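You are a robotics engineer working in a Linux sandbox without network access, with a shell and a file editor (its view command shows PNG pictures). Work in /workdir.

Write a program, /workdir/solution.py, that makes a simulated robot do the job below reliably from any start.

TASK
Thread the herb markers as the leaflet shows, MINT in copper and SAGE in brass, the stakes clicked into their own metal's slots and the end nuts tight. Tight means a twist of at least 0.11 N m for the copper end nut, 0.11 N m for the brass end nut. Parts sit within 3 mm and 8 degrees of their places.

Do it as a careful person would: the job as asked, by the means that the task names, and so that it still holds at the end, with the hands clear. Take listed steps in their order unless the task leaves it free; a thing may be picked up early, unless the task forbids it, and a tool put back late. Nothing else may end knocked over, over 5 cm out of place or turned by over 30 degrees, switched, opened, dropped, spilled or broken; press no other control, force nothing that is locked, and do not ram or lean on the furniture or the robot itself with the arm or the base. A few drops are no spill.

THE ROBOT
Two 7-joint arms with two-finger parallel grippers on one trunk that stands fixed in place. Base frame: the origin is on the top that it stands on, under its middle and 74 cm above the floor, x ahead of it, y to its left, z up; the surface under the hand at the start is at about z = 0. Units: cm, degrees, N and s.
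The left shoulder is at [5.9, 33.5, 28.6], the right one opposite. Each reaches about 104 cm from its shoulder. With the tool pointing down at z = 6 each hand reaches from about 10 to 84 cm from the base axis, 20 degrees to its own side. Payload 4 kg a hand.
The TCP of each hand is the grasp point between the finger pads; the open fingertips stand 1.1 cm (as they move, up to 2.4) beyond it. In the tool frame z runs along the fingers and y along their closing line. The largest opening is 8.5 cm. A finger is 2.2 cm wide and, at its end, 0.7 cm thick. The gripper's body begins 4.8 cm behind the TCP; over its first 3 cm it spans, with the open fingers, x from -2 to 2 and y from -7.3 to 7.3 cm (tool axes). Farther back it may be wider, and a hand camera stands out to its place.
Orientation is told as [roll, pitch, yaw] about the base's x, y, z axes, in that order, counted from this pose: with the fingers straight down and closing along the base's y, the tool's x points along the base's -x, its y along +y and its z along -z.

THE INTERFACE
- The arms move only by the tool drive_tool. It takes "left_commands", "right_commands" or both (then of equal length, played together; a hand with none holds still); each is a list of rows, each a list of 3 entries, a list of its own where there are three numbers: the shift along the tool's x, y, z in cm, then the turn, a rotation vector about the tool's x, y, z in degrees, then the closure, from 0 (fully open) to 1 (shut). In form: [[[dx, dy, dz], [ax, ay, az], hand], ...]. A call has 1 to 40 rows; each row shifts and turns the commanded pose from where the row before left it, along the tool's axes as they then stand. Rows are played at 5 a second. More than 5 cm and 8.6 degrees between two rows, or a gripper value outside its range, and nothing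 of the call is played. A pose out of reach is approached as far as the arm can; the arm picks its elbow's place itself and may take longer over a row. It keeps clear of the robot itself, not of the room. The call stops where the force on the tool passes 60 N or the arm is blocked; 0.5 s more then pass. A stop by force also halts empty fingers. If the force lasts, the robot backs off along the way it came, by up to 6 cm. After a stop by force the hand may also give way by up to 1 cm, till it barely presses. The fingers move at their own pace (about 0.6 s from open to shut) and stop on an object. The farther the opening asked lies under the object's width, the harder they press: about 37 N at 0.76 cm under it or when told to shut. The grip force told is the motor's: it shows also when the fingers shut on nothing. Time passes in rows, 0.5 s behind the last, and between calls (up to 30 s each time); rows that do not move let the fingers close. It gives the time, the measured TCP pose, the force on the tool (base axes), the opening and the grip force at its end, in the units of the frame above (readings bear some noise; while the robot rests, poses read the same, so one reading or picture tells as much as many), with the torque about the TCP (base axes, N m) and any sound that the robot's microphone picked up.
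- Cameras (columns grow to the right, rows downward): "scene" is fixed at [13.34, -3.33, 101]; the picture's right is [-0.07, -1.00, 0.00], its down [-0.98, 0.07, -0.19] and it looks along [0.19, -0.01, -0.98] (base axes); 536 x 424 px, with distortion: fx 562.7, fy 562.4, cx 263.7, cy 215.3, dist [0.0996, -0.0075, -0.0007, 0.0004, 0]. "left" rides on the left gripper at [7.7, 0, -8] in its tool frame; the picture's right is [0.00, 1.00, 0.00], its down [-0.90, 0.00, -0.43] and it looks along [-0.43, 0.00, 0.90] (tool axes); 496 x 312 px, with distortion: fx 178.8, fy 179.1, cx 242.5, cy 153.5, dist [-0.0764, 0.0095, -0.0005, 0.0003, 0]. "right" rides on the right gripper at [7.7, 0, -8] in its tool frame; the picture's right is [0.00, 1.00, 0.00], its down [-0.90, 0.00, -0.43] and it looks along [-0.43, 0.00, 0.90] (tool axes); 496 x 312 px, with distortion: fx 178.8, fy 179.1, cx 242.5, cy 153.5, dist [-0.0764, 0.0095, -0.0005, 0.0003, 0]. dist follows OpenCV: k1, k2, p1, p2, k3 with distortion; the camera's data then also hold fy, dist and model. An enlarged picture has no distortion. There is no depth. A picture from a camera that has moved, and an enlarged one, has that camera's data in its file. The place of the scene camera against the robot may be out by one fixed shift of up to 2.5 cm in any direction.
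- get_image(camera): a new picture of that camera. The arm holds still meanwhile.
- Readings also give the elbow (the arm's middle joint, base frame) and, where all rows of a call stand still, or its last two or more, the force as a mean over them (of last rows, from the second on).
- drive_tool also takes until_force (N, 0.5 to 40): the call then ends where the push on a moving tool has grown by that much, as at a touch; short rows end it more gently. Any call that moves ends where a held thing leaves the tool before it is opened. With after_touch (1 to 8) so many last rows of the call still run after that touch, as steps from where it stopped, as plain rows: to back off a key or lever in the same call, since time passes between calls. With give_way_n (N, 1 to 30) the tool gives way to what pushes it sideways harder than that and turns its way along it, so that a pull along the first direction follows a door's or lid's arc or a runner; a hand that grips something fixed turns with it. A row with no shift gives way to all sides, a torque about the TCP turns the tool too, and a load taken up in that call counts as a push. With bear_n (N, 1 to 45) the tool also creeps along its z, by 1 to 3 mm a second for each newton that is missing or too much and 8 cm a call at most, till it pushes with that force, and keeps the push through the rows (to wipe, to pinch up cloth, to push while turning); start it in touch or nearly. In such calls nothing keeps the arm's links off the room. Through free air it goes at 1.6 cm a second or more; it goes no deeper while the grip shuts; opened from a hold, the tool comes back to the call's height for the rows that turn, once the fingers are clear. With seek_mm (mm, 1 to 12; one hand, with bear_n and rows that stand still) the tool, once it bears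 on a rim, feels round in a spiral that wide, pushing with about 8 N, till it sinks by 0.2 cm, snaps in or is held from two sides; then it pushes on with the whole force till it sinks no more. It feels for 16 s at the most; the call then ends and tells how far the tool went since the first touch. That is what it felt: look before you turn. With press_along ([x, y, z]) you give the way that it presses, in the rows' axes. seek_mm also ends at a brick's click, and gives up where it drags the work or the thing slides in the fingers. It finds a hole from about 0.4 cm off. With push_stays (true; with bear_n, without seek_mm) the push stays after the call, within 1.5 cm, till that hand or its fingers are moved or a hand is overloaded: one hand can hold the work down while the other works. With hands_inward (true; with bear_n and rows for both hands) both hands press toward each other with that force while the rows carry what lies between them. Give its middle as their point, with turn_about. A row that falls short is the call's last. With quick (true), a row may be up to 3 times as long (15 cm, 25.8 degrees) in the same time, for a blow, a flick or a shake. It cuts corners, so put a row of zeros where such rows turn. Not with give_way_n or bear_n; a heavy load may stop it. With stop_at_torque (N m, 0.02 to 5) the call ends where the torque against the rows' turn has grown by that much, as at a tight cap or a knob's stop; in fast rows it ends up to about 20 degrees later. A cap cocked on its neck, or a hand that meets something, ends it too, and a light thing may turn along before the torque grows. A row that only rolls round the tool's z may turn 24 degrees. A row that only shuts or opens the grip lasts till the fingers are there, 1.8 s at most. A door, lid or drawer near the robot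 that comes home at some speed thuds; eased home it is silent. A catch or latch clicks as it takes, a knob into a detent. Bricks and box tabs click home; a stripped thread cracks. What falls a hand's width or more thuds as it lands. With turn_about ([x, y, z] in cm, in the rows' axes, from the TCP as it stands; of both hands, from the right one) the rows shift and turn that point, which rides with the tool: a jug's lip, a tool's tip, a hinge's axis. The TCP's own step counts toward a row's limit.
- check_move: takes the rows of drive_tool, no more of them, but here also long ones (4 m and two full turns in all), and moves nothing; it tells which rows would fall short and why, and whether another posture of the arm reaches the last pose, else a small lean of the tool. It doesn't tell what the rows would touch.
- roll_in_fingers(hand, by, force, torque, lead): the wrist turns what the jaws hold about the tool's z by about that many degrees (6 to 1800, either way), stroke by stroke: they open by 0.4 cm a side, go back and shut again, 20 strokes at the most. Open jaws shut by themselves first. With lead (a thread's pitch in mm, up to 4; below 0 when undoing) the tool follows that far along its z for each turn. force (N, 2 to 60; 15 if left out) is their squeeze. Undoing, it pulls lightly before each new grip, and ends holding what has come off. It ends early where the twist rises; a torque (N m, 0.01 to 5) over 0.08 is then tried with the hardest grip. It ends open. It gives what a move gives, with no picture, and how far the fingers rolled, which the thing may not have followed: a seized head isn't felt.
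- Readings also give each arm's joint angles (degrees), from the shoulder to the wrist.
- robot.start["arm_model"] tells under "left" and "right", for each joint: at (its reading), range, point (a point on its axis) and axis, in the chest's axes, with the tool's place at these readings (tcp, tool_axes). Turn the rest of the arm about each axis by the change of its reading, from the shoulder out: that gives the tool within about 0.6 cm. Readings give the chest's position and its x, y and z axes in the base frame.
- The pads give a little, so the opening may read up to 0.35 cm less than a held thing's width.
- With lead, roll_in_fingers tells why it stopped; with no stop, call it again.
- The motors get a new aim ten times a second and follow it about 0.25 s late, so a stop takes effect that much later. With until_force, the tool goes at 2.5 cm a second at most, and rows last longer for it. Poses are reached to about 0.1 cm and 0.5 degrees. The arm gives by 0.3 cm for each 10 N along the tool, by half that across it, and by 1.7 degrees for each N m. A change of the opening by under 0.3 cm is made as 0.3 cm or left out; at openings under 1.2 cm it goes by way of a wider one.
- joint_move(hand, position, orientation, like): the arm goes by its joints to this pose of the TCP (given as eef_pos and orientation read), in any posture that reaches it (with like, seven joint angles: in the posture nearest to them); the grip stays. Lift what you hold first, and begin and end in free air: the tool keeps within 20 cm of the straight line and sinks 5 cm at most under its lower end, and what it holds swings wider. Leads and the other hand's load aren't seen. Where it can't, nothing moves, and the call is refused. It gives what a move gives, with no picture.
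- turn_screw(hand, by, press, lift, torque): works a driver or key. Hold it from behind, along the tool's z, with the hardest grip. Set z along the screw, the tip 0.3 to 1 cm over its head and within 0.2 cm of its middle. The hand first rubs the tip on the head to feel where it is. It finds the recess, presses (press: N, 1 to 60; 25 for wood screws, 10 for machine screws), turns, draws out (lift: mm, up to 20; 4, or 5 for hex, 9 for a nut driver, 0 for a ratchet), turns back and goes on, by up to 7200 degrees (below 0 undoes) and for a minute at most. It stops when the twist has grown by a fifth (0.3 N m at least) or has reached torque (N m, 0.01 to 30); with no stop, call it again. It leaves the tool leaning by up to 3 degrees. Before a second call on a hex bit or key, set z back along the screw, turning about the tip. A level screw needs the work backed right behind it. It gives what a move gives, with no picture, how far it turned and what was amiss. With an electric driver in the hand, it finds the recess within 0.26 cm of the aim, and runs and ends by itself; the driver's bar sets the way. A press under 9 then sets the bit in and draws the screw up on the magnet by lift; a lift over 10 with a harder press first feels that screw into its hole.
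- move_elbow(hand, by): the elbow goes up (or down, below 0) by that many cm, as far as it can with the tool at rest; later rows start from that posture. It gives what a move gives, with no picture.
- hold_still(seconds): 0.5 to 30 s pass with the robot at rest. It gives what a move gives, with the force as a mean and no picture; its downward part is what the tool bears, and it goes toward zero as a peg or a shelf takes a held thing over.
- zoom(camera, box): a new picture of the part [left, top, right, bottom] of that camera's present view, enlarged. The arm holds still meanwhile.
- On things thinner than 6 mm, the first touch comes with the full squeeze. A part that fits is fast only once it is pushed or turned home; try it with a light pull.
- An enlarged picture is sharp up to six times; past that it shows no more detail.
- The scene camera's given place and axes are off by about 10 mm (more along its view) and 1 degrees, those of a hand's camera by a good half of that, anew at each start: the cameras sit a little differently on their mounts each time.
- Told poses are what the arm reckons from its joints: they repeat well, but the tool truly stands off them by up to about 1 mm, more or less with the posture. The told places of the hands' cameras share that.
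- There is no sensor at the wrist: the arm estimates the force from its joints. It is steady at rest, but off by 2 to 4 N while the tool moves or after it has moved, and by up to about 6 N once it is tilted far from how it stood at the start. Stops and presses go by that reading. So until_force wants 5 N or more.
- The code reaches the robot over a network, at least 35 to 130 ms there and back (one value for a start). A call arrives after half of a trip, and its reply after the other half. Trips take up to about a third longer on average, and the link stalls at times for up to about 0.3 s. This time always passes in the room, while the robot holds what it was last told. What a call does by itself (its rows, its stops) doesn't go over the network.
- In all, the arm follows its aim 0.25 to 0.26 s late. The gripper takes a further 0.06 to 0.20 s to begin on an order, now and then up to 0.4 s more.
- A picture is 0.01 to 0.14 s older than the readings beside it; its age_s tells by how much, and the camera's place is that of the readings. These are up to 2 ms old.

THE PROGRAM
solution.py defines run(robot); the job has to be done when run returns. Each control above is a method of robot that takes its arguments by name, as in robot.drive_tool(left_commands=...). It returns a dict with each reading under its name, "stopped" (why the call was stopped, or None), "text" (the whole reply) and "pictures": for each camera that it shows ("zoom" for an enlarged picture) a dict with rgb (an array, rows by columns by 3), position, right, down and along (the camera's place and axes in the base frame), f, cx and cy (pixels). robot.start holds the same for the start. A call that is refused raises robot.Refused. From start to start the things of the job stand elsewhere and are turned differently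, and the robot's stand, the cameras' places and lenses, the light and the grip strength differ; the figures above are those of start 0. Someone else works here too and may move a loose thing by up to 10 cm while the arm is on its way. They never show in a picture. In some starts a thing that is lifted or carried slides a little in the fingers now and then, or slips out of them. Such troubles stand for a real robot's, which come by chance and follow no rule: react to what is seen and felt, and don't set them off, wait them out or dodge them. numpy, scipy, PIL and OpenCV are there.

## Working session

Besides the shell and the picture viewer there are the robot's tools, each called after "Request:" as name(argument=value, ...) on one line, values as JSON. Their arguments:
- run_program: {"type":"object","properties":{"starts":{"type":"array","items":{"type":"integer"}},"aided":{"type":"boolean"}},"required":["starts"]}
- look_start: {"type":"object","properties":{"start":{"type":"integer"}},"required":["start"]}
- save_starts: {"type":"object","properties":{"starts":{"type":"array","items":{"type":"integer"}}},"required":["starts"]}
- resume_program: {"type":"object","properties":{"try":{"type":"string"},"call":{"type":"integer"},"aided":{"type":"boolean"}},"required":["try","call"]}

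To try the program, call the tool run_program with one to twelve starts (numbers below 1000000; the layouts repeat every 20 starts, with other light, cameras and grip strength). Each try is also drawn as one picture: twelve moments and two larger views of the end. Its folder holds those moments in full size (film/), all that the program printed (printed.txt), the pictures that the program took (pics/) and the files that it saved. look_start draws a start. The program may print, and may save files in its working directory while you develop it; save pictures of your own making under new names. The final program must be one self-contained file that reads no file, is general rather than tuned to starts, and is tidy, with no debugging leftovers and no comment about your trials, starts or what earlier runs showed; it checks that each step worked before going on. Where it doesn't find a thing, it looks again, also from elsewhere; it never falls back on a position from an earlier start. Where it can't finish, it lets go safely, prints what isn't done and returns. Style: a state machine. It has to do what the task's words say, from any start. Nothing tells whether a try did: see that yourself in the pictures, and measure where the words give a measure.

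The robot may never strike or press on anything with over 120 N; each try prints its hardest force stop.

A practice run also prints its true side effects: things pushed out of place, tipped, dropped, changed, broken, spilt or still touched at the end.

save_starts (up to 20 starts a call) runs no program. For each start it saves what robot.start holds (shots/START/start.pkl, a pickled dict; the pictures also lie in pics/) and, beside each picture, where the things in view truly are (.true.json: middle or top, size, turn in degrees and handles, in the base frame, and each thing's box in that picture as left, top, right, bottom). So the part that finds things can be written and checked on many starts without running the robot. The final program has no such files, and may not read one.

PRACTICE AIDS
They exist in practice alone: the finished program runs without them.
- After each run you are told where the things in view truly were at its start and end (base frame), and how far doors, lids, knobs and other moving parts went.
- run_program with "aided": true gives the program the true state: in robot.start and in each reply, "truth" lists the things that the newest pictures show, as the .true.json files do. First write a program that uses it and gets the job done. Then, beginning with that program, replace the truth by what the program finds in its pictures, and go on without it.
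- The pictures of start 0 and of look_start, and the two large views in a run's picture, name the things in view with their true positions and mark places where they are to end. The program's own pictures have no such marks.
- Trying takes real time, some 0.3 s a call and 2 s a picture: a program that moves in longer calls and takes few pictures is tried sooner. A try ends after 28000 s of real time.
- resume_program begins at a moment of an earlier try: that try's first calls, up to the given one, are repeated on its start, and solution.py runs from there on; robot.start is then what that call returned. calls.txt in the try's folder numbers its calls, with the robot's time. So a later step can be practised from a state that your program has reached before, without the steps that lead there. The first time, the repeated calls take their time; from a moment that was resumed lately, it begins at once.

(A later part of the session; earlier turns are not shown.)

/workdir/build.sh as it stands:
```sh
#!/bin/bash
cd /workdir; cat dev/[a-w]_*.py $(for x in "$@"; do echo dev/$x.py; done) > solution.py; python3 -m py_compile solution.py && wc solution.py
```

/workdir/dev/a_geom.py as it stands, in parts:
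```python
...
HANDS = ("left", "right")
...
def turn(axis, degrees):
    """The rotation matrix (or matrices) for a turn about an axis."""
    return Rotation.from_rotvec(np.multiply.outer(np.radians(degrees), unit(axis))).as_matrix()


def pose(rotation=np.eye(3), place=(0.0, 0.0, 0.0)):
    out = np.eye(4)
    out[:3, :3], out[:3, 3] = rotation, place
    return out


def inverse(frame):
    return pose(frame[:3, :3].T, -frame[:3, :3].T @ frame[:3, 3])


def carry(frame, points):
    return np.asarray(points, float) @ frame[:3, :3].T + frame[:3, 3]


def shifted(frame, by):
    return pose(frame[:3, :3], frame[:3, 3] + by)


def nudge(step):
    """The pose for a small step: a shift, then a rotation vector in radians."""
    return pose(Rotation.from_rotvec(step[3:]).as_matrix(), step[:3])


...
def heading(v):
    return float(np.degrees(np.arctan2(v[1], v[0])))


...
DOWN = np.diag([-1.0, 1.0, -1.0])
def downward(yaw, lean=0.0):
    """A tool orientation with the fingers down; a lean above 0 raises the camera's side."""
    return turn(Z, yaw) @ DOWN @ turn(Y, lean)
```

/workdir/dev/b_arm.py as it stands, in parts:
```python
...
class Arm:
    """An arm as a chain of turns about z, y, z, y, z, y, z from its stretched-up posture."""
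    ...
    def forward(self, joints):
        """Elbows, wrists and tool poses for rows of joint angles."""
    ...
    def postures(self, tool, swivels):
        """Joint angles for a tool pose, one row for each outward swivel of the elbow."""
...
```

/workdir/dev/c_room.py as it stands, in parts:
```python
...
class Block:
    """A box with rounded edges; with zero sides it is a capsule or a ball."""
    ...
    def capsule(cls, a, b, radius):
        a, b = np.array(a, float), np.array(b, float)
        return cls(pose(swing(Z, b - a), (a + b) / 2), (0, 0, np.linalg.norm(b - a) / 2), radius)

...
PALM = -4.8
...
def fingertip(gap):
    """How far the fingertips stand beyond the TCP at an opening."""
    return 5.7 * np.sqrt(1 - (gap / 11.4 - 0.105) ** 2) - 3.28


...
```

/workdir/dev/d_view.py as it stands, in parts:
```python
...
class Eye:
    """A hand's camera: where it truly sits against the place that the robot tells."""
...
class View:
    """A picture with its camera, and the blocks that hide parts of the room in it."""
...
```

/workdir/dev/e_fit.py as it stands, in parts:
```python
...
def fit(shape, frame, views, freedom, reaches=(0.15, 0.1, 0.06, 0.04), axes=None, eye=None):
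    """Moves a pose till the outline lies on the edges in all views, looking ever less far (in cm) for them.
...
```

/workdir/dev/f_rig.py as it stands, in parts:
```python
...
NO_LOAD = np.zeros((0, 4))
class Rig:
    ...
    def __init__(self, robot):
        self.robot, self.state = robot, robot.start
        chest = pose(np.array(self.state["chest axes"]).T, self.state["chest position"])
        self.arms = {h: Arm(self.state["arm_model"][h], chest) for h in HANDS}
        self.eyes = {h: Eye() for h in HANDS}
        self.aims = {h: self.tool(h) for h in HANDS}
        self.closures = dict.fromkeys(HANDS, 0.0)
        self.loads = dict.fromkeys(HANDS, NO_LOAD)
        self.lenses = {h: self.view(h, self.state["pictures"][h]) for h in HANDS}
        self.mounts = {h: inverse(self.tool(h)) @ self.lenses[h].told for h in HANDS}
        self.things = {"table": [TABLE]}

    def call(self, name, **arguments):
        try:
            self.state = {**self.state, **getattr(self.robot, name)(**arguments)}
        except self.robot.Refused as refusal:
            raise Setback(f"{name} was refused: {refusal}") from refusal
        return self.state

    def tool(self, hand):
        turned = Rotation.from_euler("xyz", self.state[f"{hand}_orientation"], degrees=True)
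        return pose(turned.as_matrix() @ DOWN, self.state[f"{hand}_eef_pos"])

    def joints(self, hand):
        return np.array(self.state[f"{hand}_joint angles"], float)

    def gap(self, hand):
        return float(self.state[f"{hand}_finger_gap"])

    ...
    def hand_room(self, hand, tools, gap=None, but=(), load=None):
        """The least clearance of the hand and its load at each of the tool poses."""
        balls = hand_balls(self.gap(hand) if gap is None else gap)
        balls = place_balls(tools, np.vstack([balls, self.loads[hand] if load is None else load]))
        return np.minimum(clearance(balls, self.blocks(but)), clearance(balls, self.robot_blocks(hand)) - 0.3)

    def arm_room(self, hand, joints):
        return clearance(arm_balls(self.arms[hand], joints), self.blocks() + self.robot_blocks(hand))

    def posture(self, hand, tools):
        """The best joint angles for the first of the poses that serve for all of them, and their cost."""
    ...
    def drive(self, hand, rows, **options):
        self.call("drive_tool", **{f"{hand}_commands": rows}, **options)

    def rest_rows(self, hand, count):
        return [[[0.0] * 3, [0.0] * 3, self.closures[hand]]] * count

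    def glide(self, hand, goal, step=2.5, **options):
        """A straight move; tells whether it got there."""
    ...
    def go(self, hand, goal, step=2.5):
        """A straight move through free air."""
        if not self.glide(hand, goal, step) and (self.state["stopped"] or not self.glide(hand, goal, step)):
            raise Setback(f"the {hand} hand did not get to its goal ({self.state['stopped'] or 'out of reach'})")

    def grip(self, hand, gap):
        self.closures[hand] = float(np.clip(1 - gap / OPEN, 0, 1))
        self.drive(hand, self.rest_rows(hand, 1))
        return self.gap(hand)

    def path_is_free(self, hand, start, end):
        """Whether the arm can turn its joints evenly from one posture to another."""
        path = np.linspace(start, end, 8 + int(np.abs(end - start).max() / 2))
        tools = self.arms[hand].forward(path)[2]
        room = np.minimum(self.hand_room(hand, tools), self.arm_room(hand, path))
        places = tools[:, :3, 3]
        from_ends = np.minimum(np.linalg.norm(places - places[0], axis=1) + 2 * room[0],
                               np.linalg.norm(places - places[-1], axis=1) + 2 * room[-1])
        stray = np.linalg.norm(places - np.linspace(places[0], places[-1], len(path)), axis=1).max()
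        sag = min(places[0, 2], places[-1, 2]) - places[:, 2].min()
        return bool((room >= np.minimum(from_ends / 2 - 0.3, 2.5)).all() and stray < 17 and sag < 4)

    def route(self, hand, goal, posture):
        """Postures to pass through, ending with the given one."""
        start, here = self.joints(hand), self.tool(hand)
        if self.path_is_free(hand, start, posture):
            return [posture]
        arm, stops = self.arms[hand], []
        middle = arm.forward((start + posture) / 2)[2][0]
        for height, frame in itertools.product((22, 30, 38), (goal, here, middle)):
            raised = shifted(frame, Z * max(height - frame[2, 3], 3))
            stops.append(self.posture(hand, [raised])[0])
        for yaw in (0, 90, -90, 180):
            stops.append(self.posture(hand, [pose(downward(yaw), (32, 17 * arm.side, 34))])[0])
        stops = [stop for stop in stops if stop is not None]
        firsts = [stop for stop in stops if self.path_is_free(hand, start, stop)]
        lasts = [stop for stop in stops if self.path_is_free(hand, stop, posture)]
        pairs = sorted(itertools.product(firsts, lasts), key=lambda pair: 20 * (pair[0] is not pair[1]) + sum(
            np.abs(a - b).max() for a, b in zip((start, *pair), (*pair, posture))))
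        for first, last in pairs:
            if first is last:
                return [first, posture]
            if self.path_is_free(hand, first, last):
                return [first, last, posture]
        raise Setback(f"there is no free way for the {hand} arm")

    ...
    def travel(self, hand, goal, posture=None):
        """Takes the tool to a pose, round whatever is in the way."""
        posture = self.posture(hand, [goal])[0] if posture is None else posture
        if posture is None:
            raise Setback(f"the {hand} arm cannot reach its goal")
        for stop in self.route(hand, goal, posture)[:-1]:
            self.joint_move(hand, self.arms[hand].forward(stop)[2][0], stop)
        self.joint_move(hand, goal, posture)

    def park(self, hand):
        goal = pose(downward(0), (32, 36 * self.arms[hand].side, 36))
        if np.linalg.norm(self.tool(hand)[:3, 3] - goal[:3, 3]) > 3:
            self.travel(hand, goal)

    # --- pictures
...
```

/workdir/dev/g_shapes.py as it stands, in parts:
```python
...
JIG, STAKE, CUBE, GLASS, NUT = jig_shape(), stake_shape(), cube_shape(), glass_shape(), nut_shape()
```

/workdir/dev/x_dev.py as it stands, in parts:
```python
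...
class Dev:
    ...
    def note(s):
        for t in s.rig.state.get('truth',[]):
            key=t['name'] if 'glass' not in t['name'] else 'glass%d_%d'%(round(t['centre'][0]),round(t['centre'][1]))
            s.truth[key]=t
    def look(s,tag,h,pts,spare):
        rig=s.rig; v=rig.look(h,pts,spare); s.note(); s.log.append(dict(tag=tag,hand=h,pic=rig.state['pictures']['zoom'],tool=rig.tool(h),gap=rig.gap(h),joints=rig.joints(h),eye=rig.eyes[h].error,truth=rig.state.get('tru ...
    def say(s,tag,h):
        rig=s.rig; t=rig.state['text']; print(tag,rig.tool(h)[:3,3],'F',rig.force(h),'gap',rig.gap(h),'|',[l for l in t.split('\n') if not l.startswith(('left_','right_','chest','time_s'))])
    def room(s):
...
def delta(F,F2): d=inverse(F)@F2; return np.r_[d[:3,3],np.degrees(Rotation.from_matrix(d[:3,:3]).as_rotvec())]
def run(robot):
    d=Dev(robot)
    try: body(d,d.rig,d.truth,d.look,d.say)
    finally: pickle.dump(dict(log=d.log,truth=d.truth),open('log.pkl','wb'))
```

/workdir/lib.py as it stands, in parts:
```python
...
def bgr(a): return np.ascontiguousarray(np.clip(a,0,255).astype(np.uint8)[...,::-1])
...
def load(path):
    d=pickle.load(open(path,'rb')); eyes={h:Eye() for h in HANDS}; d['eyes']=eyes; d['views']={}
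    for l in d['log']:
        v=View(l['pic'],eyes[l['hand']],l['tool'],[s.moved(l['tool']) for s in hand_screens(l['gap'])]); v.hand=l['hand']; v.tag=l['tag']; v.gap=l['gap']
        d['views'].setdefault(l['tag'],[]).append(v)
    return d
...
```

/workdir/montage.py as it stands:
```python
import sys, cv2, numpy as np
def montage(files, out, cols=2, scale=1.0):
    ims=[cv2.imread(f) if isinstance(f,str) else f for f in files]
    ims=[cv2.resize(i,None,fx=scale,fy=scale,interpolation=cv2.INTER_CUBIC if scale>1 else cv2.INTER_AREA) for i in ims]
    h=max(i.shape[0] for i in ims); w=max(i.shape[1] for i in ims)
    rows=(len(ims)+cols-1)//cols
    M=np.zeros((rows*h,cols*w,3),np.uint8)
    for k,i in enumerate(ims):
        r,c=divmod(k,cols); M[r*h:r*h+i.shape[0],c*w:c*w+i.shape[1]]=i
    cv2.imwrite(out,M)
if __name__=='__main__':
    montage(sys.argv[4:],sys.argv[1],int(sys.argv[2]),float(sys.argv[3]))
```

```bash
cd /workdir; cat > mock.py <<'E'
# kinematic stand-in for the robot (dev only)
from lib import *
class Mock:
    class Refused(Exception): pass
    def __init__(s,start):
        s.start=pickle.load(open(f'/workdir/shots/{start}/start.pkl','rb')); s.st=dict(s.start)
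        s.truth=pickle.load(open(f'/workdir/data/{start}.pkl','rb'))['truth'] if start!=2 else {}
        s.start['truth']=list(s.truth.values())
        chest=pose(np.array(s.st["chest axes"]).T,s.st["chest position"]); s.arms={h:Arm(s.st["arm_model"][h],chest) for h in HANDS}; s.t=0; s.n=0
        s.mount={h:inverse(s.tool(h))@View(s.start['pictures'][h],Eye()).told for h in HANDS}
    def tool(s,h): return pose(Rotation.from_euler("xyz",s.st[h+"_orientation"],degrees=True).as_matrix()@DOWN,s.st[h+"_eef_pos"])
    def put(s,h,T,q):
        s.st[h+'_eef_pos']=T[:3,3].tolist(); s.st[h+'_orientation']=Rotation.from_matrix(T[:3,:3]@DOWN).as_euler('xyz',degrees=True).tolist(); s.st[h+'_joint angles']=list(q)
    def reply(s,**k): s.n+=1; return {**s.st,'stopped':None,'text':'','time_s':s.t,**k}
    def joint_move(s,hand,position,orientation,like):
        s.t+=1+np.abs(np.array(like)-s.st[hand+'_joint angles']).max()/19
        s.put(hand,pose(Rotation.from_euler("xyz",orientation,degrees=True).as_matrix()@DOWN,position),like); return s.reply()
    def drive_tool(s,left_commands=None,right_commands=None,**o):
        for h,rows in (('left',left_commands),('right',right_commands)):
            if not rows: continue
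            assert len(rows)<=40
            T=s.tool(h); s.t+=.5+len(rows)/5
            for d,a,c in rows:
                assert np.linalg.norm(d)<=5 and (np.linalg.norm(a)<=8.6 or (abs(a[0])+abs(a[1])<1e-9 and abs(a[2])<=24)) and 0<=c<=1,(d,a,c)
                T=T@nudge(np.r_[d,np.radians(a)])
            Q=s.arms[h].postures(T,np.arange(-80,100,2.)); q=Q[np.argmin(np.abs(Q-s.st[h+'_joint angles']).sum(1))]
            s.put(h,T,q); s.st[h+'_finger_gap']=8.5*(1-c) if c<.99 else 1.8
        return s.reply()
    def zoom(s,camera,box):
        C=s.tool(camera)@s.mount[camera]
        return s.reply(pictures={'zoom':dict(rgb=np.random.randint(0,255,(312,496,3)).astype(np.uint8),position=C[:3,3],right=C[:3,0],down=C[:3,1],along=C[:3,2],f=179.,cx=248,cy=156)})
    def hold_still(s,seconds): return s.reply()
    def roll_in_fingers(s,**k): return s.reply()
E
cat > t6.py <<'E'
import sys,lib
from mock import *
g=lib.__dict__
for f in sys.argv[2:]: exec(compile(open(f'dev/{f}.py').read(),f,'exec'),g)
g['settle_eye']=lambda vs,J:(J,1); g['fit']=lambda S,F,*a,**k:(F,1)
r=Mock(int(sys.argv[1])); d=g['Dev'](r); rig=d.rig
try: g['body'](d,rig,d.truth,d.look,lambda *a:None)
except Exception:
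    import traceback; traceback.print_exc(); tb=sys.exc_info()[2]
    while tb.tb_next: tb=tb.tb_next
    L=tb.tb_frame.f_locals
    if 'posture' in L: print(rig.hand_room(L['hand'],L['goal']),rig.arm_room(L['hand'],L['posture']),len(L['firsts']),len(L['lasts']),L['start'],L['posture'])
print(r.t,r.n)
E
python3 t6.py 3 x_dev x3 2>&1 | tail -8
```

```text
lib.Setback: there is no free way for the left arm
jig right [30.3  0.3  7.4] 53.99999999999999 1
jig left [30.3  0.3  7.4] 53.99999999999999 1
STATE {'left': ([[-0.5878, 0.809, 0.0, 30.3], [-0.809, -0.5878, 0.0, 0.3], [0.0, 0.0, 1.0, 7.4], [0.0, 0.0, 0.0, 1.0]], [[1.0, 0.0, 0.0, 0.0], [0.0, 1.0, 0.0, 0.0], [0.0, 0.0, 1.0, 0.0], [0.0, 0.0, 0.0, 1.0]]), 'right': ([[0.5878, -0.809, 0.0, 30.3], [0.809, 0.5878, 0.0, 0.3], [0.0, 0.0, 1.0, 7.4], [0.0, 0.0, 0.0, 1.0]], [[1.0, 0.0, 0.0, 0.0], [0.0, 1.0, 0.0, 0.0], [0.0, 0.0, 1.0, 0.0], [0.0, 0.0, 0.0, 1.0]])}
stake_held [0. 0. 0. 0. 0. 0.] 1
handover (1.0798798507492813, (36, -18, 0, 35, 1), array([-53.29,  28.09, -42.89, 125.25, -43.29,  56.11, -46.15]), array([ 16.23,  15.82, -30.55,  95.81, -22.57,  47.36, -32.04])) 0.1963050365447998
[8.83] [10.05] 3 10 [  94.95   20.06  128.75  104.36  -15.52   88.57 -144.04] [ 16.23  15.82 -30.55  95.81 -22.57  47.36 -32.04]
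133.42529248164848 40
```

```bash
cd /workdir; python3 - <<'E'
s=open('dev/f_rig.py').read()
a=s.index('    def path_is_free'); b=s.index('    def route')
s=s[:a]+'''    def path_is_free(self, hand, start, end):
        """Whether the arm can turn its joints evenly from one posture to another."""
        path = np.linspace(start, end, 8 + int(np.abs(end - start).max() / 2))
        tools = self.arms[hand].forward(path)[2]
        room = np.minimum(self.hand_room(hand, tools), self.arm_room(hand, path))
        places = tools[:, :3, 3]
        from_ends = np.minimum(np.linalg.norm(places - places[0], axis=1) + 2 * room[0],
                               np.linalg.norm(places - places[-1], axis=1) + 2 * room[-1])
        return bool((room >= np.minimum(from_ends / 2 - 0.3, 2.5)).all())

    def stages(self, hand, start, end):
        """Postures along an even turn of the joints, so close that the tool goes nearly straight between them."""
        places = self.arms[hand].forward(np.linspace(start, end, 21))[2][:, :3, 3]
        stray = np.linalg.norm(places - np.linspace(places[0], places[-1], 21), axis=1).max()
        if stray < 14 and min(places[0, 2], places[-1, 2]) - places[:, 2].min() < 3.5:
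            return [end]
        return self.stages(hand, start, (start + end) / 2) + self.stages(hand, (start + end) / 2, end)

'''+s[b:]
s=s.replace('''        for stop in self.route(hand, goal, posture)[:-1]:
            self.joint_move''','''        way = [self.joints(hand)] + self.route(hand, goal, posture)
        for stop in [stop for a, b in zip(way, way[1:]) for stop in self.stages(hand, a, b)][:-1]:
            self.joint_move''')
s=s.replace('''        goal = pose(downward(0), (32, 36 * self.arms[hand].side, 36))
        if np.linalg.norm(self.tool(hand)[:3, 3] - goal[:3, 3]) > 3:
            self.travel(hand, goal)
''','''        """Takes a hand to its own side, out of the other's way."""
        place = (38, 32 * self.arms[hand].side, 30)
        if np.linalg.norm(self.tool(hand)[:3, 3] - place) > 3:
            goals = [pose(downward(yaw), place) for yaw in range(0, 360, 30)]
            self.travel(hand, min(goals, key=lambda goal: self.posture(hand, [goal])[1]))
''')
open('dev/f_rig.py','w').write(s)
E
for s in 0 1 3 4 5 6 7 8 9; do python3 t6.py $s x_dev x3 2>&1 | grep -E "handover|Error|Setback|^[0-9]" | cut -c1-150 | awk 'NR==1||NR>=4'; done; ./build.sh x_dev x3
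```

```text
handover (0.7046670092489286, (36, -8, 0, 35, -1), array([-37.34,  26.71, -45.03, 128.72, -58.12,  44.19, -46.19]), array([-32.83,  22.8 , -80.03, 103
handover (0.7335660030512278, (36, -8, 0, 35, -1), array([-37.34,  26.71, -45.03, 128.72, -58.12,  44.19, -46.19]), array([-32.83,  22.8 , -80.03, 103
0 [ 32.51  31.69 -35.36  83.84  18.82  70.45 -71.14] 0.7084697311553392 [7.7  7.05 2.43]
180 [ 25.35  35.85 -49.53  83.53  27.71  73.36 101.56] 0.14058707074399412 [7.7  7.05 3.59]
218.5361591842124 114
handover (0.6480003308126236, (36, -8, 0, 35, -1), array([-37.29,  26.72, -45.01, 128.71, -58.15,  44.16, -46.18]), array([-32.87,  22.79, -80.09, 103
handover (0.6864962897604935, (30, -18, 25, 35, -1), array([-42.61,  31.15, -38.88, 117.95, -29.59,  69.81, -43.37]), array([ -4.73,  21.53, -89.42, 1
0 [  76.58   27.69   19.22   85.19   -9.45   68.72 -137.97] 1.126321847864268 [7.7  7.05 2.43]
180 [ 42.62  31.76 -35.29  83.73  18.82  70.48  17.84] 0.1462472307630977 [7.7  7.05 3.59]
216.10309913983755 113
handover (0.6551125017829593, (36, -8, 0, 35, -1), array([-37.38,  26.66, -45.11, 128.72, -58.12,  44.19, -46.25]), array([-32.9 ,  22.78, -80.12, 103
handover (0.6643956802020007, (36, -8, 0, 35, -1), array([-37.38,  26.66, -45.11, 128.72, -58.12,  44.19, -46.25]), array([-32.9 ,  22.78, -80.12, 103
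0 [ 12.55  23.16 -47.55 100.28  18.7   64.83  60.11] 0.27086739515539004 [7.7  7.05 2.43]
180 [  12.55   23.16  -47.55  100.28   18.7    64.83 -119.89] 0.87086739515539 [7.7  7.05 3.59]
219.14645040920757 115
handover (0.6606325060845608, (36, -8, 0, 35, -1), array([-37.35,  26.69, -45.06, 128.71, -58.12,  44.19, -46.22]), array([-32.89,  22.78, -80.12, 103
handover (0.7043959114628668, (36, -8, 0, 35, -1), array([-37.35,  26.69, -45.06, 128.71, -58.12,  44.19, -46.22]), array([-32.89,  22.78, -80.12, 103
0 [ 35.    40.39 -44.38  73.06  27.69  77.23 117.69] 0.17191369600412895 [7.7  7.05 2.43]
180 [ 41.14  36.96 -30.97  73.37  18.72  74.61 -55.89] 0.6574907520136919 [7.7  7.05 3.59]
228.24499390099498 116
handover (0.6072444722047512, (36, -8, 0, 35, -1), array([-37.32,  26.71, -45.02, 128.72, -58.15,  44.17, -46.17]), array([-32.86,  22.78, -80.09, 104
handover (0.6514703572483753, (36, -8, 0, 35, -1), array([-37.32,  26.71, -45.02, 128.72, -58.15,  44.17, -46.17]), array([-32.86,  22.78, -80.09, 104
0 [ 18.33  19.61 -56.84 107.34  18.41  62.87 -30.22] 0.5719116986595182 [7.7  7.05 2.43]
180 [ 11.27  25.92 -70.63 107.18  26.8   66.16 140.54] 0.17437009837844142 [7.7  7.05 3.59]
206.32164992714098 114
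handover (0.6627069388174984, (36, -8, 0, 35, -1), array([-37.3 ,  26.73, -45.  , 128.69, -58.13,  44.18, -46.19]), array([-32.81,  22.8 , -80.04, 103
handover (0.6938602259714417, (30, -18, 25, 35, -1), array([-42.62,  31.16, -38.88, 117.93, -29.58,  69.83, -43.37]), array([ -4.68,  21.53, -89.36, 1
0 [  57.41   33.48   -0.     74.      0.     72.52 -140.41] 0.9328469039368874 [7.7  7.05 2.43]
180 [ 40.73  37.09 -30.88  73.15  18.72  74.69  25.65] 0.16026733675582455 [6.04 6.94 3.59]
219.00365475223967 115
handover (0.6943731097795822, (36, -8, 0, 35, -1), array([-37.34,  26.69, -45.06, 128.73, -58.14,  44.17, -46.2 ]), array([-32.89,  22.79, -80.09, 103
handover (0.7186975041741406, (36, -8, 0, 35, -1), array([-37.34,  26.69, -45.06, 128.73, -58.14,  44.17, -46.2 ]), array([-32.89,  22.79, -80.09, 103
0 [ 17.38  31.55 -35.5   84.11  18.82  70.35 100.79] 0.13532233801372354 [7.7  7.05 2.43]
180 [ 17.38  31.55 -35.5   84.11  18.82  70.35 -79.21] 0.7353223380137235 [7.7  7.05 3.59]
209.31278109663998 113
handover (0.6053268034090875, (36, -8, 0, 35, -1), array([-37.37,  26.67, -45.1 , 128.77, -58.16,  44.17, -46.19]), array([-32.91,  22.77, -80.16, 103
handover (0.6076676989828209, (36, -8, 0, 35, -1), array([-37.37,  26.67, -45.1 , 128.77, -58.16,  44.17, -46.19]), array([-32.91,  22.77, -80.16, 103
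0 [ -6.01  16.62 -70.22 113.87  17.83  61.56 -58.13] 0.6648346894523119 [7.7  7.05 2.43]
180 [ -6.01  16.62 -70.22 113.87  17.83  61.56 121.87] 0.10128898471711092 [7.7  7.05 3.59]
209.64742982973058 113
handover (0.6475664223026546, (36, -8, 0, 35, -1), array([-37.37,  26.71, -45.03, 128.73, -58.12,  44.19, -46.17]), array([-32.79,  22.8 , -80.04, 103
handover (0.6888824508663534, (36, -8, 0, 35, -1), array([-37.37,  26.71, -45.03, 128.73, -58.12,  44.19, -46.17]), array([-32.79,  22.8 , -80.04, 103
0 [ 20.56  33.41 -53.07  89.2   27.67  71.39 120.94] 0.1342021534647923 [7.7  7.05 2.43]
180 [ 28.19  28.8  -38.55  89.49  18.85  68.34 -51.29] 0.6421224573935441 [7.7  7.05 3.59]
212.9368170611232 113
  918  5379 46662 solution.py
```

Request:
run_program(starts=[3], aided=true)

```text
start 3: the program ran to its end; ended at 209 s after 102 calls; force stops 1, the hardest at 66 N; side effects: none; picture: runs/012_start3/film.png
truly, at the start (base frame, cm): threading jig middle [30.3, 0.3, 3.7], turned 54.0 degrees; round glass bead middle [42.3, -36.2, 0.6], turned 81.0 degrees; teal letter bead middle [39.4, 25.6, 1.7], turned -124.0 degrees; pink letter bead middle [20.9, 28.4, 0.9], turned -100.0 degrees; yellow letter bead middle [33.9, 30.0, 1.7], turned -174.0 degrees; red letter bead middle [25.4, 19.5, 1.7], turned -17.0 degrees; round glass bead middle [26.0, -36.4, 0.6], turned -95.0 degrees; blue letter bead middle [26.5, 15.2, 1.7], turned 168.0 degrees; green letter bead middle [35.1, 36.7, 0.9], turned 177.0 degrees; orange letter bead middle [25.3, 36.1, 0.9], turned 155.0 degrees; purple letter bead middle [32.5, 21.2, 1.7], turned -51.0 degrees; copper marker stake middle [33.0, -18.5, 2.8], turned -90.0 degrees; copper end nut middle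 [24.0, -29.9, 1.7], turned -153.0 degrees; brass marker stake middle [33.0, -24.0, 2.8], turned -90.0 degrees; brass end nut middle [24.3, -13.6, 0.9], turned -146.0 degrees; white letter bead middle [37.4, 20.9, 1.7], turned -87.0 degrees
truly, at the end (base frame, cm): threading jig middle [30.2, 0.4, 3.7], turned 53.0 degrees; round glass bead middle [42.3, -36.2, 0.6], turned 81.0 degrees; teal letter bead middle [39.4, 25.6, 1.7], turned -124.0 degrees; pink letter bead middle [20.9, 28.4, 0.9], turned -100.0 degrees; yellow letter bead middle [33.9, 30.0, 1.7], turned -174.0 degrees; red letter bead middle [25.4, 19.5, 1.7], turned -17.0 degrees; round glass bead middle [26.0, -36.4, 0.6], turned -95.0 degrees; blue letter bead middle [26.5, 15.2, 1.7], turned 168.0 degrees; green letter bead middle [35.1, 36.7, 0.9], turned 177.0 degrees; orange letter bead middle [25.3, 36.1, 0.9], turned 155.0 degrees; purple letter bead middle [32.5, 21.2, 1.7], turned -51.0 degrees; copper marker stake middle [27.6, -3.3, 9.5], turned 53.0 degrees; copper end nut middle [24.0, -29.9, 1.7], turned -153.0 degrees; brass marker stake middle [34.9, 5.2, 14.4], turned 55.0 degrees; brass end nut middle [24.3, -13.6, 0.9], turned -146.0 degrees; white letter bead middle [37.4, 20.9, 1.7], turned -87.0 degrees
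100.0]"]
gripped [ 31.72 -24.02   4.52] F [-0.3 -0.5 -0.5] gap 1.79 | ["right joints allow a turn about the tool's z of: [360.0, -100.0]"]
lifted [ 31.63 -23.97  12.51] F [ 0.5  1.  -0.4] gap 1.79 | ["right joints allow a turn about the tool's z of: [360.0, -110.0]"]
stake_held [-0.06 -0.06  0.01  0.63 -0.27 -0.44] 0.7259177553242395
handover (0.7120456332352577, (36, -8, 0, 35, -1), array([-37.22,  27.13, -44.41, 128.59, -58.12,  45.04, -45.33]), array([-32.9 ,  22.78, -80.12, 103.95,  -4.15,  47.42, 140.71])) 0.22538328170776367
seen by left [-0.16  0.15 -0.04  0.22  1.16  0.  ] 0.5674407445716791
at rod [36.02 -4.62 26.91] F [-1.  -0.1  4. ] gap 2.48 | ["left joints allow a turn about the tool's z of: [100.0, -350.0]"]
both [36.03 -4.55 26.91] F [1.7 2.  3.2] gap 0.48 | ["left joints allow a turn about the tool's z of: [100.0, -350.0]"]
both [35.87 -9.11 23.43] F [-1.6  1.5 -3.5] gap 1.79 | ["left joints allow a turn about the tool's z of: [100.0, -350.0]"]
stake_left [-0.33 -0.01 -0.21 -0.12 -0.33 -0.07] 0.6575176750080093
0 [ 13.46  23.11 -47.58 100.02  19.01  65.17  59.52] 0.25694681720874113 [7.42 6.65 2.56]
180 [  11.75   23.06  -47.69  100.13   18.24   65.03 -118.59] 0.8506352009825192 [8.07 7.36 3.73]
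stake_hover [ 0.   -0.01 -0.08 -0.07  0.41 -0.  ] 0.59950627958414
hover [32.64  3.59 20.59] F [0.1 0.4 2. ] gap 0.48 | ["left joints allow a turn about the tool's z of: [170.0, -260.0]"]
jig again [-0.01  0.03 -0.  ] 0.7232824262987139
in 6.1 (6.24) [32.68  3.59 19.88] F [-0.2  1.7  3.8] gap 0.48 | ["left joints allow a turn about the tool's z of: [170.0, -260.0]"]
in 5.4 (6.18) [32.76  3.53 19.82] F [-0.9  2.2 17.6] gap 0.48 | ["left joints allow a turn about the tool's z of: [170.0, -320.0]"]
in 4.4 (5.46) [32.72  3.44 19.1 ] F [-1.8  2.8 23.4] gap 0.48 | ["left joints allow a turn about the tool's z of: [170.0, -320.0]"]
in 2.0 (5.46) [32.73  3.35 19.09] F [-0.7  0.6  3.8] gap 0.48 | ["left joints allow a turn about the tool's z of: [170.0, -320.0]", 'stops so far: 1, the hardest at 66 N', 'stopped in row 6 (left hand): the force on the tool passed its limit at 66 N (the readings are from after the stop); the commanded pose is now the measured one']
open [32.74  3.27 19.09] F [-0.5  0.   4. ] gap 2.48 | ["left joints allow a turn about the tool's z of: [170.0, -320.0]", 'stops so far: 1, the hardest at 66 N']
{'name': 'brass marker stake', 'centre': [34.9, 5.2, 14.4], 'size': [1.8, 1.8, 16.6], 'yaw': 55.0, 'tilt': 18, 'foot_top_z': [6.2, 22.6]}
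```

```bash
cd /workdir; sed -i "s/not l.startswith(('left_','right_','chest','time_s'))/not l.startswith(('left_','right_','chest','time_s','left joints','right joints'))/" dev/x_dev.py; sed -e 's/"[a-z]* joints allow[^"]*"//' runs/012_start3/printed.txt | grep -v STATE | head -34 | cut -c1-220; cat > t7.py <<'E'
from lib import *
import sys
d=load(sys.argv[1]+'/log.pkl'); ims=[]
for l in d['log']:
    if any(l['tag'].startswith(t) for t in sys.argv[4:]):
        im=bgr(l['pic']['rgb']); cv2.putText(im,l['tag'],(4,14),0,.5,(0,255,255)); ims.append(im)
montage(ims,'v/m.png',int(sys.argv[2]),float(sys.argv[3]))
E
python3 t7.py runs/012_start3 4 0.9 hand_ stake_l stake_hov stake_sl stake_in stake_done stake_held
```

```text
jig right [30.25  0.3   7.36] 53.012653277505514 0.8541150237228777
jig left [30.22  0.26  7.34] 53.54277612544618 0.8219108213899996
at [ 31.65 -18.49   4.53] F [-0.2 -0.7  0.3] gap 3.16 | []
gripped [ 31.73 -18.51   4.49] F [-0.3  0.   0.5] gap 1.79 | []
lifted [ 31.63 -18.55  12.61] F [-1.2  0.4 -1.2] gap 1.79 | []
stake_held [-0.03 -0.05 -0.05  0.52 -0.44 -0.4 ] 0.761075850310227
handover (0.7177816668839792, (36, -8, 0, 35, -1), array([-37.2 ,  27.02, -44.56, 128.51, -58.04,  44.94, -45.45]), array([-32.9 ,  22.78, -80.12, 103.95,  -4.15,  47.42, 140.71])) 0.21636223793029785
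seen by left [-0.24  0.22  0.01  0.51  0.65 -0.  ] 0.6065417170259348
at rod [36.02 -4.59 26.84] F [0.2 3.1 1.6] gap 2.52 | []
both [36.02 -4.6  26.88] F [-0.4  0.4  2.8] gap 0.48 | []
both [35.96 -9.09 23.51] F [-0.3  2.  -2.8] gap 1.76 | []
stake_left [ 0.26  0.    0.11 -0.   -0.41 -0.  ] 0.7286863861673635
0 [ 29.4   25.65 -43.02  95.84  19.2   66.28  48.94] 0.29219727271909807 [13.32  9.82  3.42]
180 [  29.41   25.66  -43.01   95.82   18.52   65.75 -130.78] 0.8925993182581198 [13.32  9.82  3.42]
stake_hover [ 0.04 -0.02 -0.02  0.01 -0.37  0.01] 0.7688740184850109
hover [27.68 -3.18 20.2 ] F [1.7 0.7 2. ] gap 0.48 | []
jig again [ 0.02 -0.01 -0.  ] 0.8248001900957282
in 6.1 (6.08) [27.7  -3.21 19.34] F [-0.5  1.3 -0.1] gap 0.48 | []
in 5.4 (5.33) [27.69 -3.2  18.59] F [ 0.  -0.2  1. ] gap 0.48 | []
in 4.4 (4.39) [27.75 -3.18 17.65] F [-1.6  2.1  0.2] gap 0.48 | []
in 2.0 (1.97) [27.73 -3.21 15.23] F [-1.2 -1.1  2.8] gap 0.48 | []
in 0.6 (0.60) [27.71 -3.16 13.86] F [0.5 1.7 1. ] gap 0.48 | []
in 0.3 (0.46) [27.7  -3.19 13.72] F [1.8 1.2 3.4] gap 0.48 | []
in 0.0 (0.44) [27.71 -3.23 13.7 ] F [1.2 2.1 8.8] gap 0.48 | []
in -0.3 (0.33) [27.65 -3.23 13.59] F [-1.2  1.7 14.7] gap 0.48 | [, 'heard: snap']
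in -0.6 (0.20) [27.64 -3.25 13.46] F [-3.4  4.3 18.8] gap 0.48 | []
in -0.9 (-0.12) [27.63 -3.26 13.14] F [-1.6  2.1 15.6] gap 0.48 | []
in -1.2 (-0.31) [27.64 -3.25 12.95] F [-2.   2.1 20.2] gap 0.48 | []
in -1.5 (-0.31) [27.64 -3.26 12.95] F [-2.7  3.9 27.1] gap 0.48 | []
in -1.8 (-0.32) [27.64 -3.26 12.94] F [-3.4  5.4 33.6] gap 0.48 | []
in -2.1 (-0.33) [27.64 -3.26 12.93] F [-4.2  7.3 40.4] gap 0.48 | []
open [27.59 -3.21 12.96] F [ 0.9 -1.6  1.2] gap 2.48 | []
{'name': 'copper marker stake', 'centre': [27.6, -3.3, 9.5], 'size': [1.8, 1.8, 16.6], 'yaw': 53.0, 'tilt': 0, 'foot_top_z': [1.2, 17.8]}
at [ 31.72 -24.     4.49] F [ 0.1  0.3 -0.7] gap 3.24 | []
```

View /workdir/v/m.png

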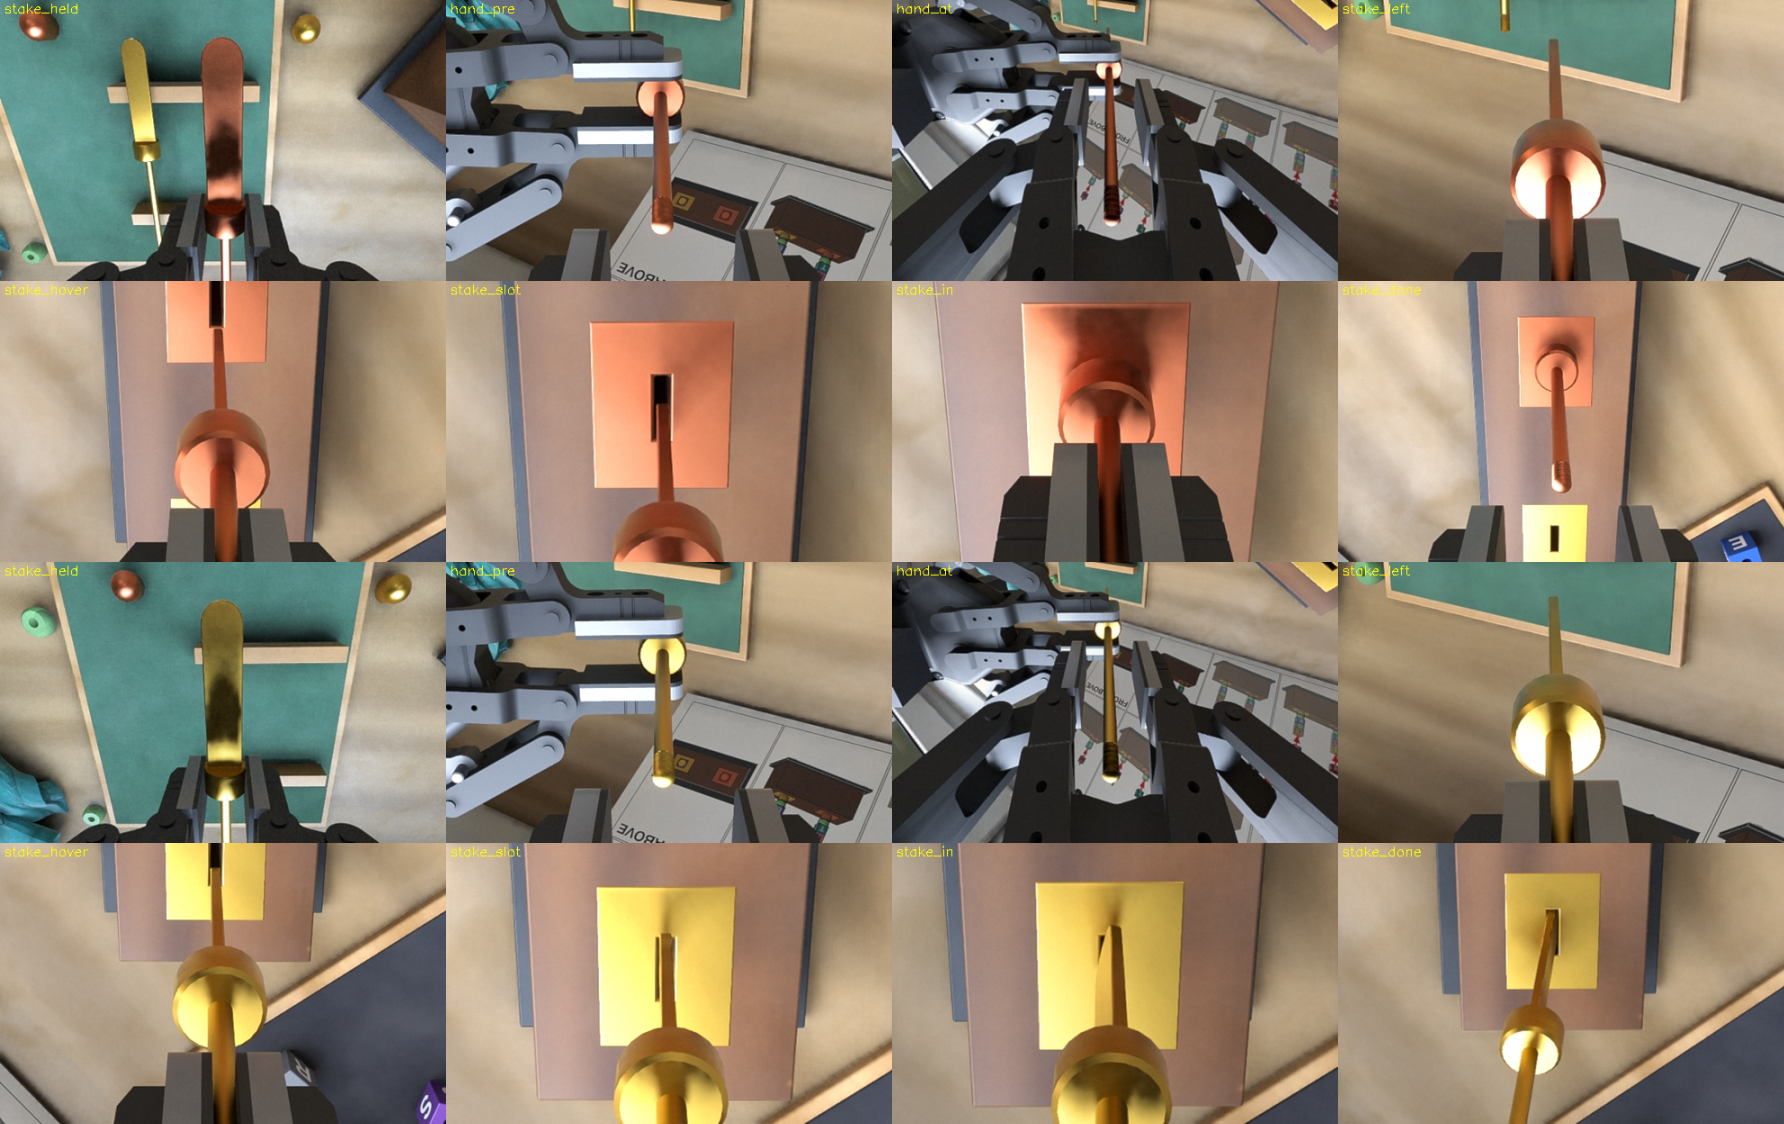

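```bash
cd /workdir
sed -n '58,72p' runs/012_start3/calls.txt; grep STATE runs/012_start3/printed.txt > v/state3.txt
cat > dev/x4.py <<'E'
def body(d,rig,truth,look,say):
    Js={h:np.array(STATE[h][0]) for h in HANDS}
    for h in HANDS: rig.eyes[h].error=np.array(STATE[h][1])
    rig.call('get_image',camera='scene'); d.note(); truth['gx']=33; d.room()
    rods={h:carry(Js[h],(4.5,0,10.4)) for h in HANDS}
    rig.things['copper']=[Block.capsule(rods['left']-10*Z,rods['left']-.6*Z,.9)]
    def best_of(h,options):
        r=[(rig.posture(h,Ts),Ts) for Ts in options if rig.hand_room(h,Ts[0])[0]>0.5]; (q,c),Ts=min(r,key=lambda x:x[0][1]); return q,Ts
    def pick(h,t,depth,shape,yaws):
        c=np.array(t['centre']); top=t['foot_top_z'][1]
        z=top-depth+fingertip(1.8)
        q,Ts=best_of(h,[[pose(downward(y),(c[0],c[1],z+dz)) for dz in (6,0)] for y in yaws])
        rig.grip(h,3.4); rig.travel(h,Ts[0],q); look('pre',h,c,1.6); rig.go(h,Ts[1]); look('at',h,c,1.6); rig.grip(h,0); say('grip',h); look('gripped',h,c,1.6)
        held=inverse(rig.tool(h))@pose(turn(Z,t['yaw']),c); rig.go(h,shifted(Ts[1],Z*6))
        F=rig.tool(h)@held; v=look('held',h,F[:3,3],1.4); F2,a=fit(shape,F,[v],(.2,.05,.1,.5,3,1),axes=rig.tool(h)[:3,:3]); print('in hand',(inverse(rig.tool(h))@F2)[:3,3],held[:3,3],a)
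        held[1,3]=0; rig.loads[h]=np.array([[*held[:3,3],1.3]]); return held
    def thread(h,held,half,seat_z,off,quarter=90):
        rod=rods[h]; yaw0=heading(Js[h][:3,0]); back=inverse(held)
        def T(y,z): return pose(downward(y),np.array([rod[0],rod[1],z])-downward(y)@(held[:3,3]+off*Y))
        q,Ts=best_of(h,[[T(y,rod[2]+half+3),T(y,rod[2]+half+1),T(y,rod[2]+half-.6),T(y,max(seat_z,rod[2]+PALM-held[2,3]+.3))] for y in yaw0+np.arange(0,360,90)])
        rig.travel(h,Ts[0],q); look('over3',h,[rod,rod+3.9*Z],1.2); rig.go(h,Ts[1]); look('over1',h,[rod,rod+1.9*Z],1.2); say('over',h)
        return Ts
    stack=8.8
    h='right'; t=[t for k,t in truth.items() if 'glass' in k and t['centre'][0]>40][0]
    todo=[('right',t,GLASS,.6,.9,0)]+[('left',truth[c+' letter bead'],CUBE,.9,1.1,o) for c,o in (('teal',0),('yellow',.1),('red',.17),('purple',.25))]
    for h,t,shape,half,depth,off in todo:
        print('---',t['name'],off); rig.park(HANDS[1-HANDS.index(h)])
        held=pick(h,t,depth,shape,t['yaw']+np.arange(0,360,90)); Ts=thread(h,held,half,stack+half+.1,off)
        ok=rig.glide(h,Ts[2],step=.2,until_force=6); say('touch %s bottom %.2f'%(ok,(rig.tool(h)@held)[2,3]-half),h); look('on',h,rods[h],1.6)
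        if not ok:
            rig.drive(h,rig.rest_rows(h,5),bear_n=8,seek_mm=4); rig.aims[h]=rig.tool(h); say('seek',h); look('sought',h,rods[h],1.6)
        goal=rig.aims[h].copy(); goal[2,3]=Ts[3][2,3]
        ok=rig.glide(h,goal,step=.5,until_force=6); say('down %s bottom %.2f of %.2f'%(ok,(rig.tool(h)@held)[2,3]-half,stack),h); look('down',h,(rig.tool(h)@held)[:3,3],1.6)
        rig.grip(h,3); say('open',h); rig.loads[h]=NO_LOAD; look('open',h,(rig.tool(h)@held)[:3,3],1.6)
        goal=rig.aims[h].copy(); goal[2,3]=rods[h][2]+5; rig.go(h,goal); look('after',h,[rods[h],rods[h]-10*Z],1.5); stack+=2*half
        print([(x['name'],x['centre'],x['yaw'],x['tilt']) for x in rig.state['truth'] if x['centre'][2]>5])
    h='right'; rig.park('left'); t=truth['copper end nut']; print(t)
    if t['tilt']>5: t=truth['brass end nut']
    held=pick(h,t,1.5,NUT,np.arange(0,360,30)); Ts=thread(h,held,.9,17,0)
    ok=rig.glide(h,Ts[2],step=.2,until_force=6); say('touch %s bottom %.2f'%(ok,(rig.tool(h)@held)[2,3]-.9),h); look('nut_on',h,rods[h],1.6)
E
cat > dev/x_resume.py <<E
$(sed 's/^STATE /STATE=/' v/state3.txt)
E
python3 - <<'E'
import pickle
st=pickle.load(open('/workdir/shots/3/start.pkl','rb'))
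open('/workdir/dev/x_resume.py','a').write('MODEL=%r\n'%(st['arm_model'],))
s=open('/workdir/dev/x_dev.py').read()
s=s.replace("def run(robot):\n","""def run(robot):
    if 'arm_model' not in robot.start or len(robot.start.get('pictures',{}))<3:
        print('resumed',[k for k in robot.start if not k.startswith(('left','right'))]); pics={h:robot.get_image(camera=h)['pictures'][h] for h in HANDS}
        robot.start={'arm_model':MODEL,**robot.start,'pictures':pics}
""")
open('/workdir/dev/x_dev.py','w').write(s)
E
python3 - <<'E'
s=open('/workdir/mock.py').read()
s=s.replace("    def hold_still","    def get_image(s,camera): return s.reply(truth=list(s.truth.values()))\n    def hold_still")
open('/workdir/mock.py','w').write(s)
E
python3 t6.py 3 x_resume x_dev x4 2>&1 | tail -5 | cut -c1-200; ./build.sh x_resume x_dev x4
```

```text
58 136.8 s drive_tool
59 137.6 s drive_tool
60 138.3 s drive_tool
61 139.1 s drive_tool
62 139.8 s drive_tool
63 140.6 s drive_tool
64 141.3 s drive_tool
65 141.4 s zoom
66 143.4 s drive_tool
67 144.9 s drive_tool
68 144.9 s zoom
69 148.4 s joint_move
70 151.2 s joint_move
71 152.5 s drive_tool
72 164.1 s joint_move
                        ~~~~~~~~~~~^^^^^^^^
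  File "/workdir/dev/b_arm.py", line 24, in forward
    a = np.atleast_2d(joints) * self.signs
        ~~~~~~~~~~~~~~~~~~~~~~^~~~~~~~~~~~
TypeError: unsupported operand type(s) for *: 'NoneType' and 'float'
  911  5658 48352 solution.py
```

```bash
cd /workdir; python3 - <<'E'
s=open('/workdir/dev/x4.py').read()
s=s.replace("h='right'; rig.park('left'); t=truth['copper end nut']; print(t)","h='left'; rig.travel('right',pose(downward(0),(40,-55,30))); t=truth['copper end nut']; print(t)")
open('/workdir/dev/x4.py','w').write(s)
E
python3 t6.py 3 x_resume x_dev x4 2>&1 | tail -4 | cut -c1-200; ./build.sh x_resume x_dev x4
```

```text
[('leaflet', [57.4, 0.7, 13.3], -90.0, 0)]
{'name': 'copper end nut', 'centre': [24.0, -29.9, 1.7], 'size': [1.7, 1.7, 1.8], 'yaw': -153.0, 'tilt': 0, 'foot_top_z': [0.8, 2.6]}
in hand [0.   0.   1.81] [0.   0.   1.81] 1
135.13172606195306 135
  911  5658 48384 solution.py
```

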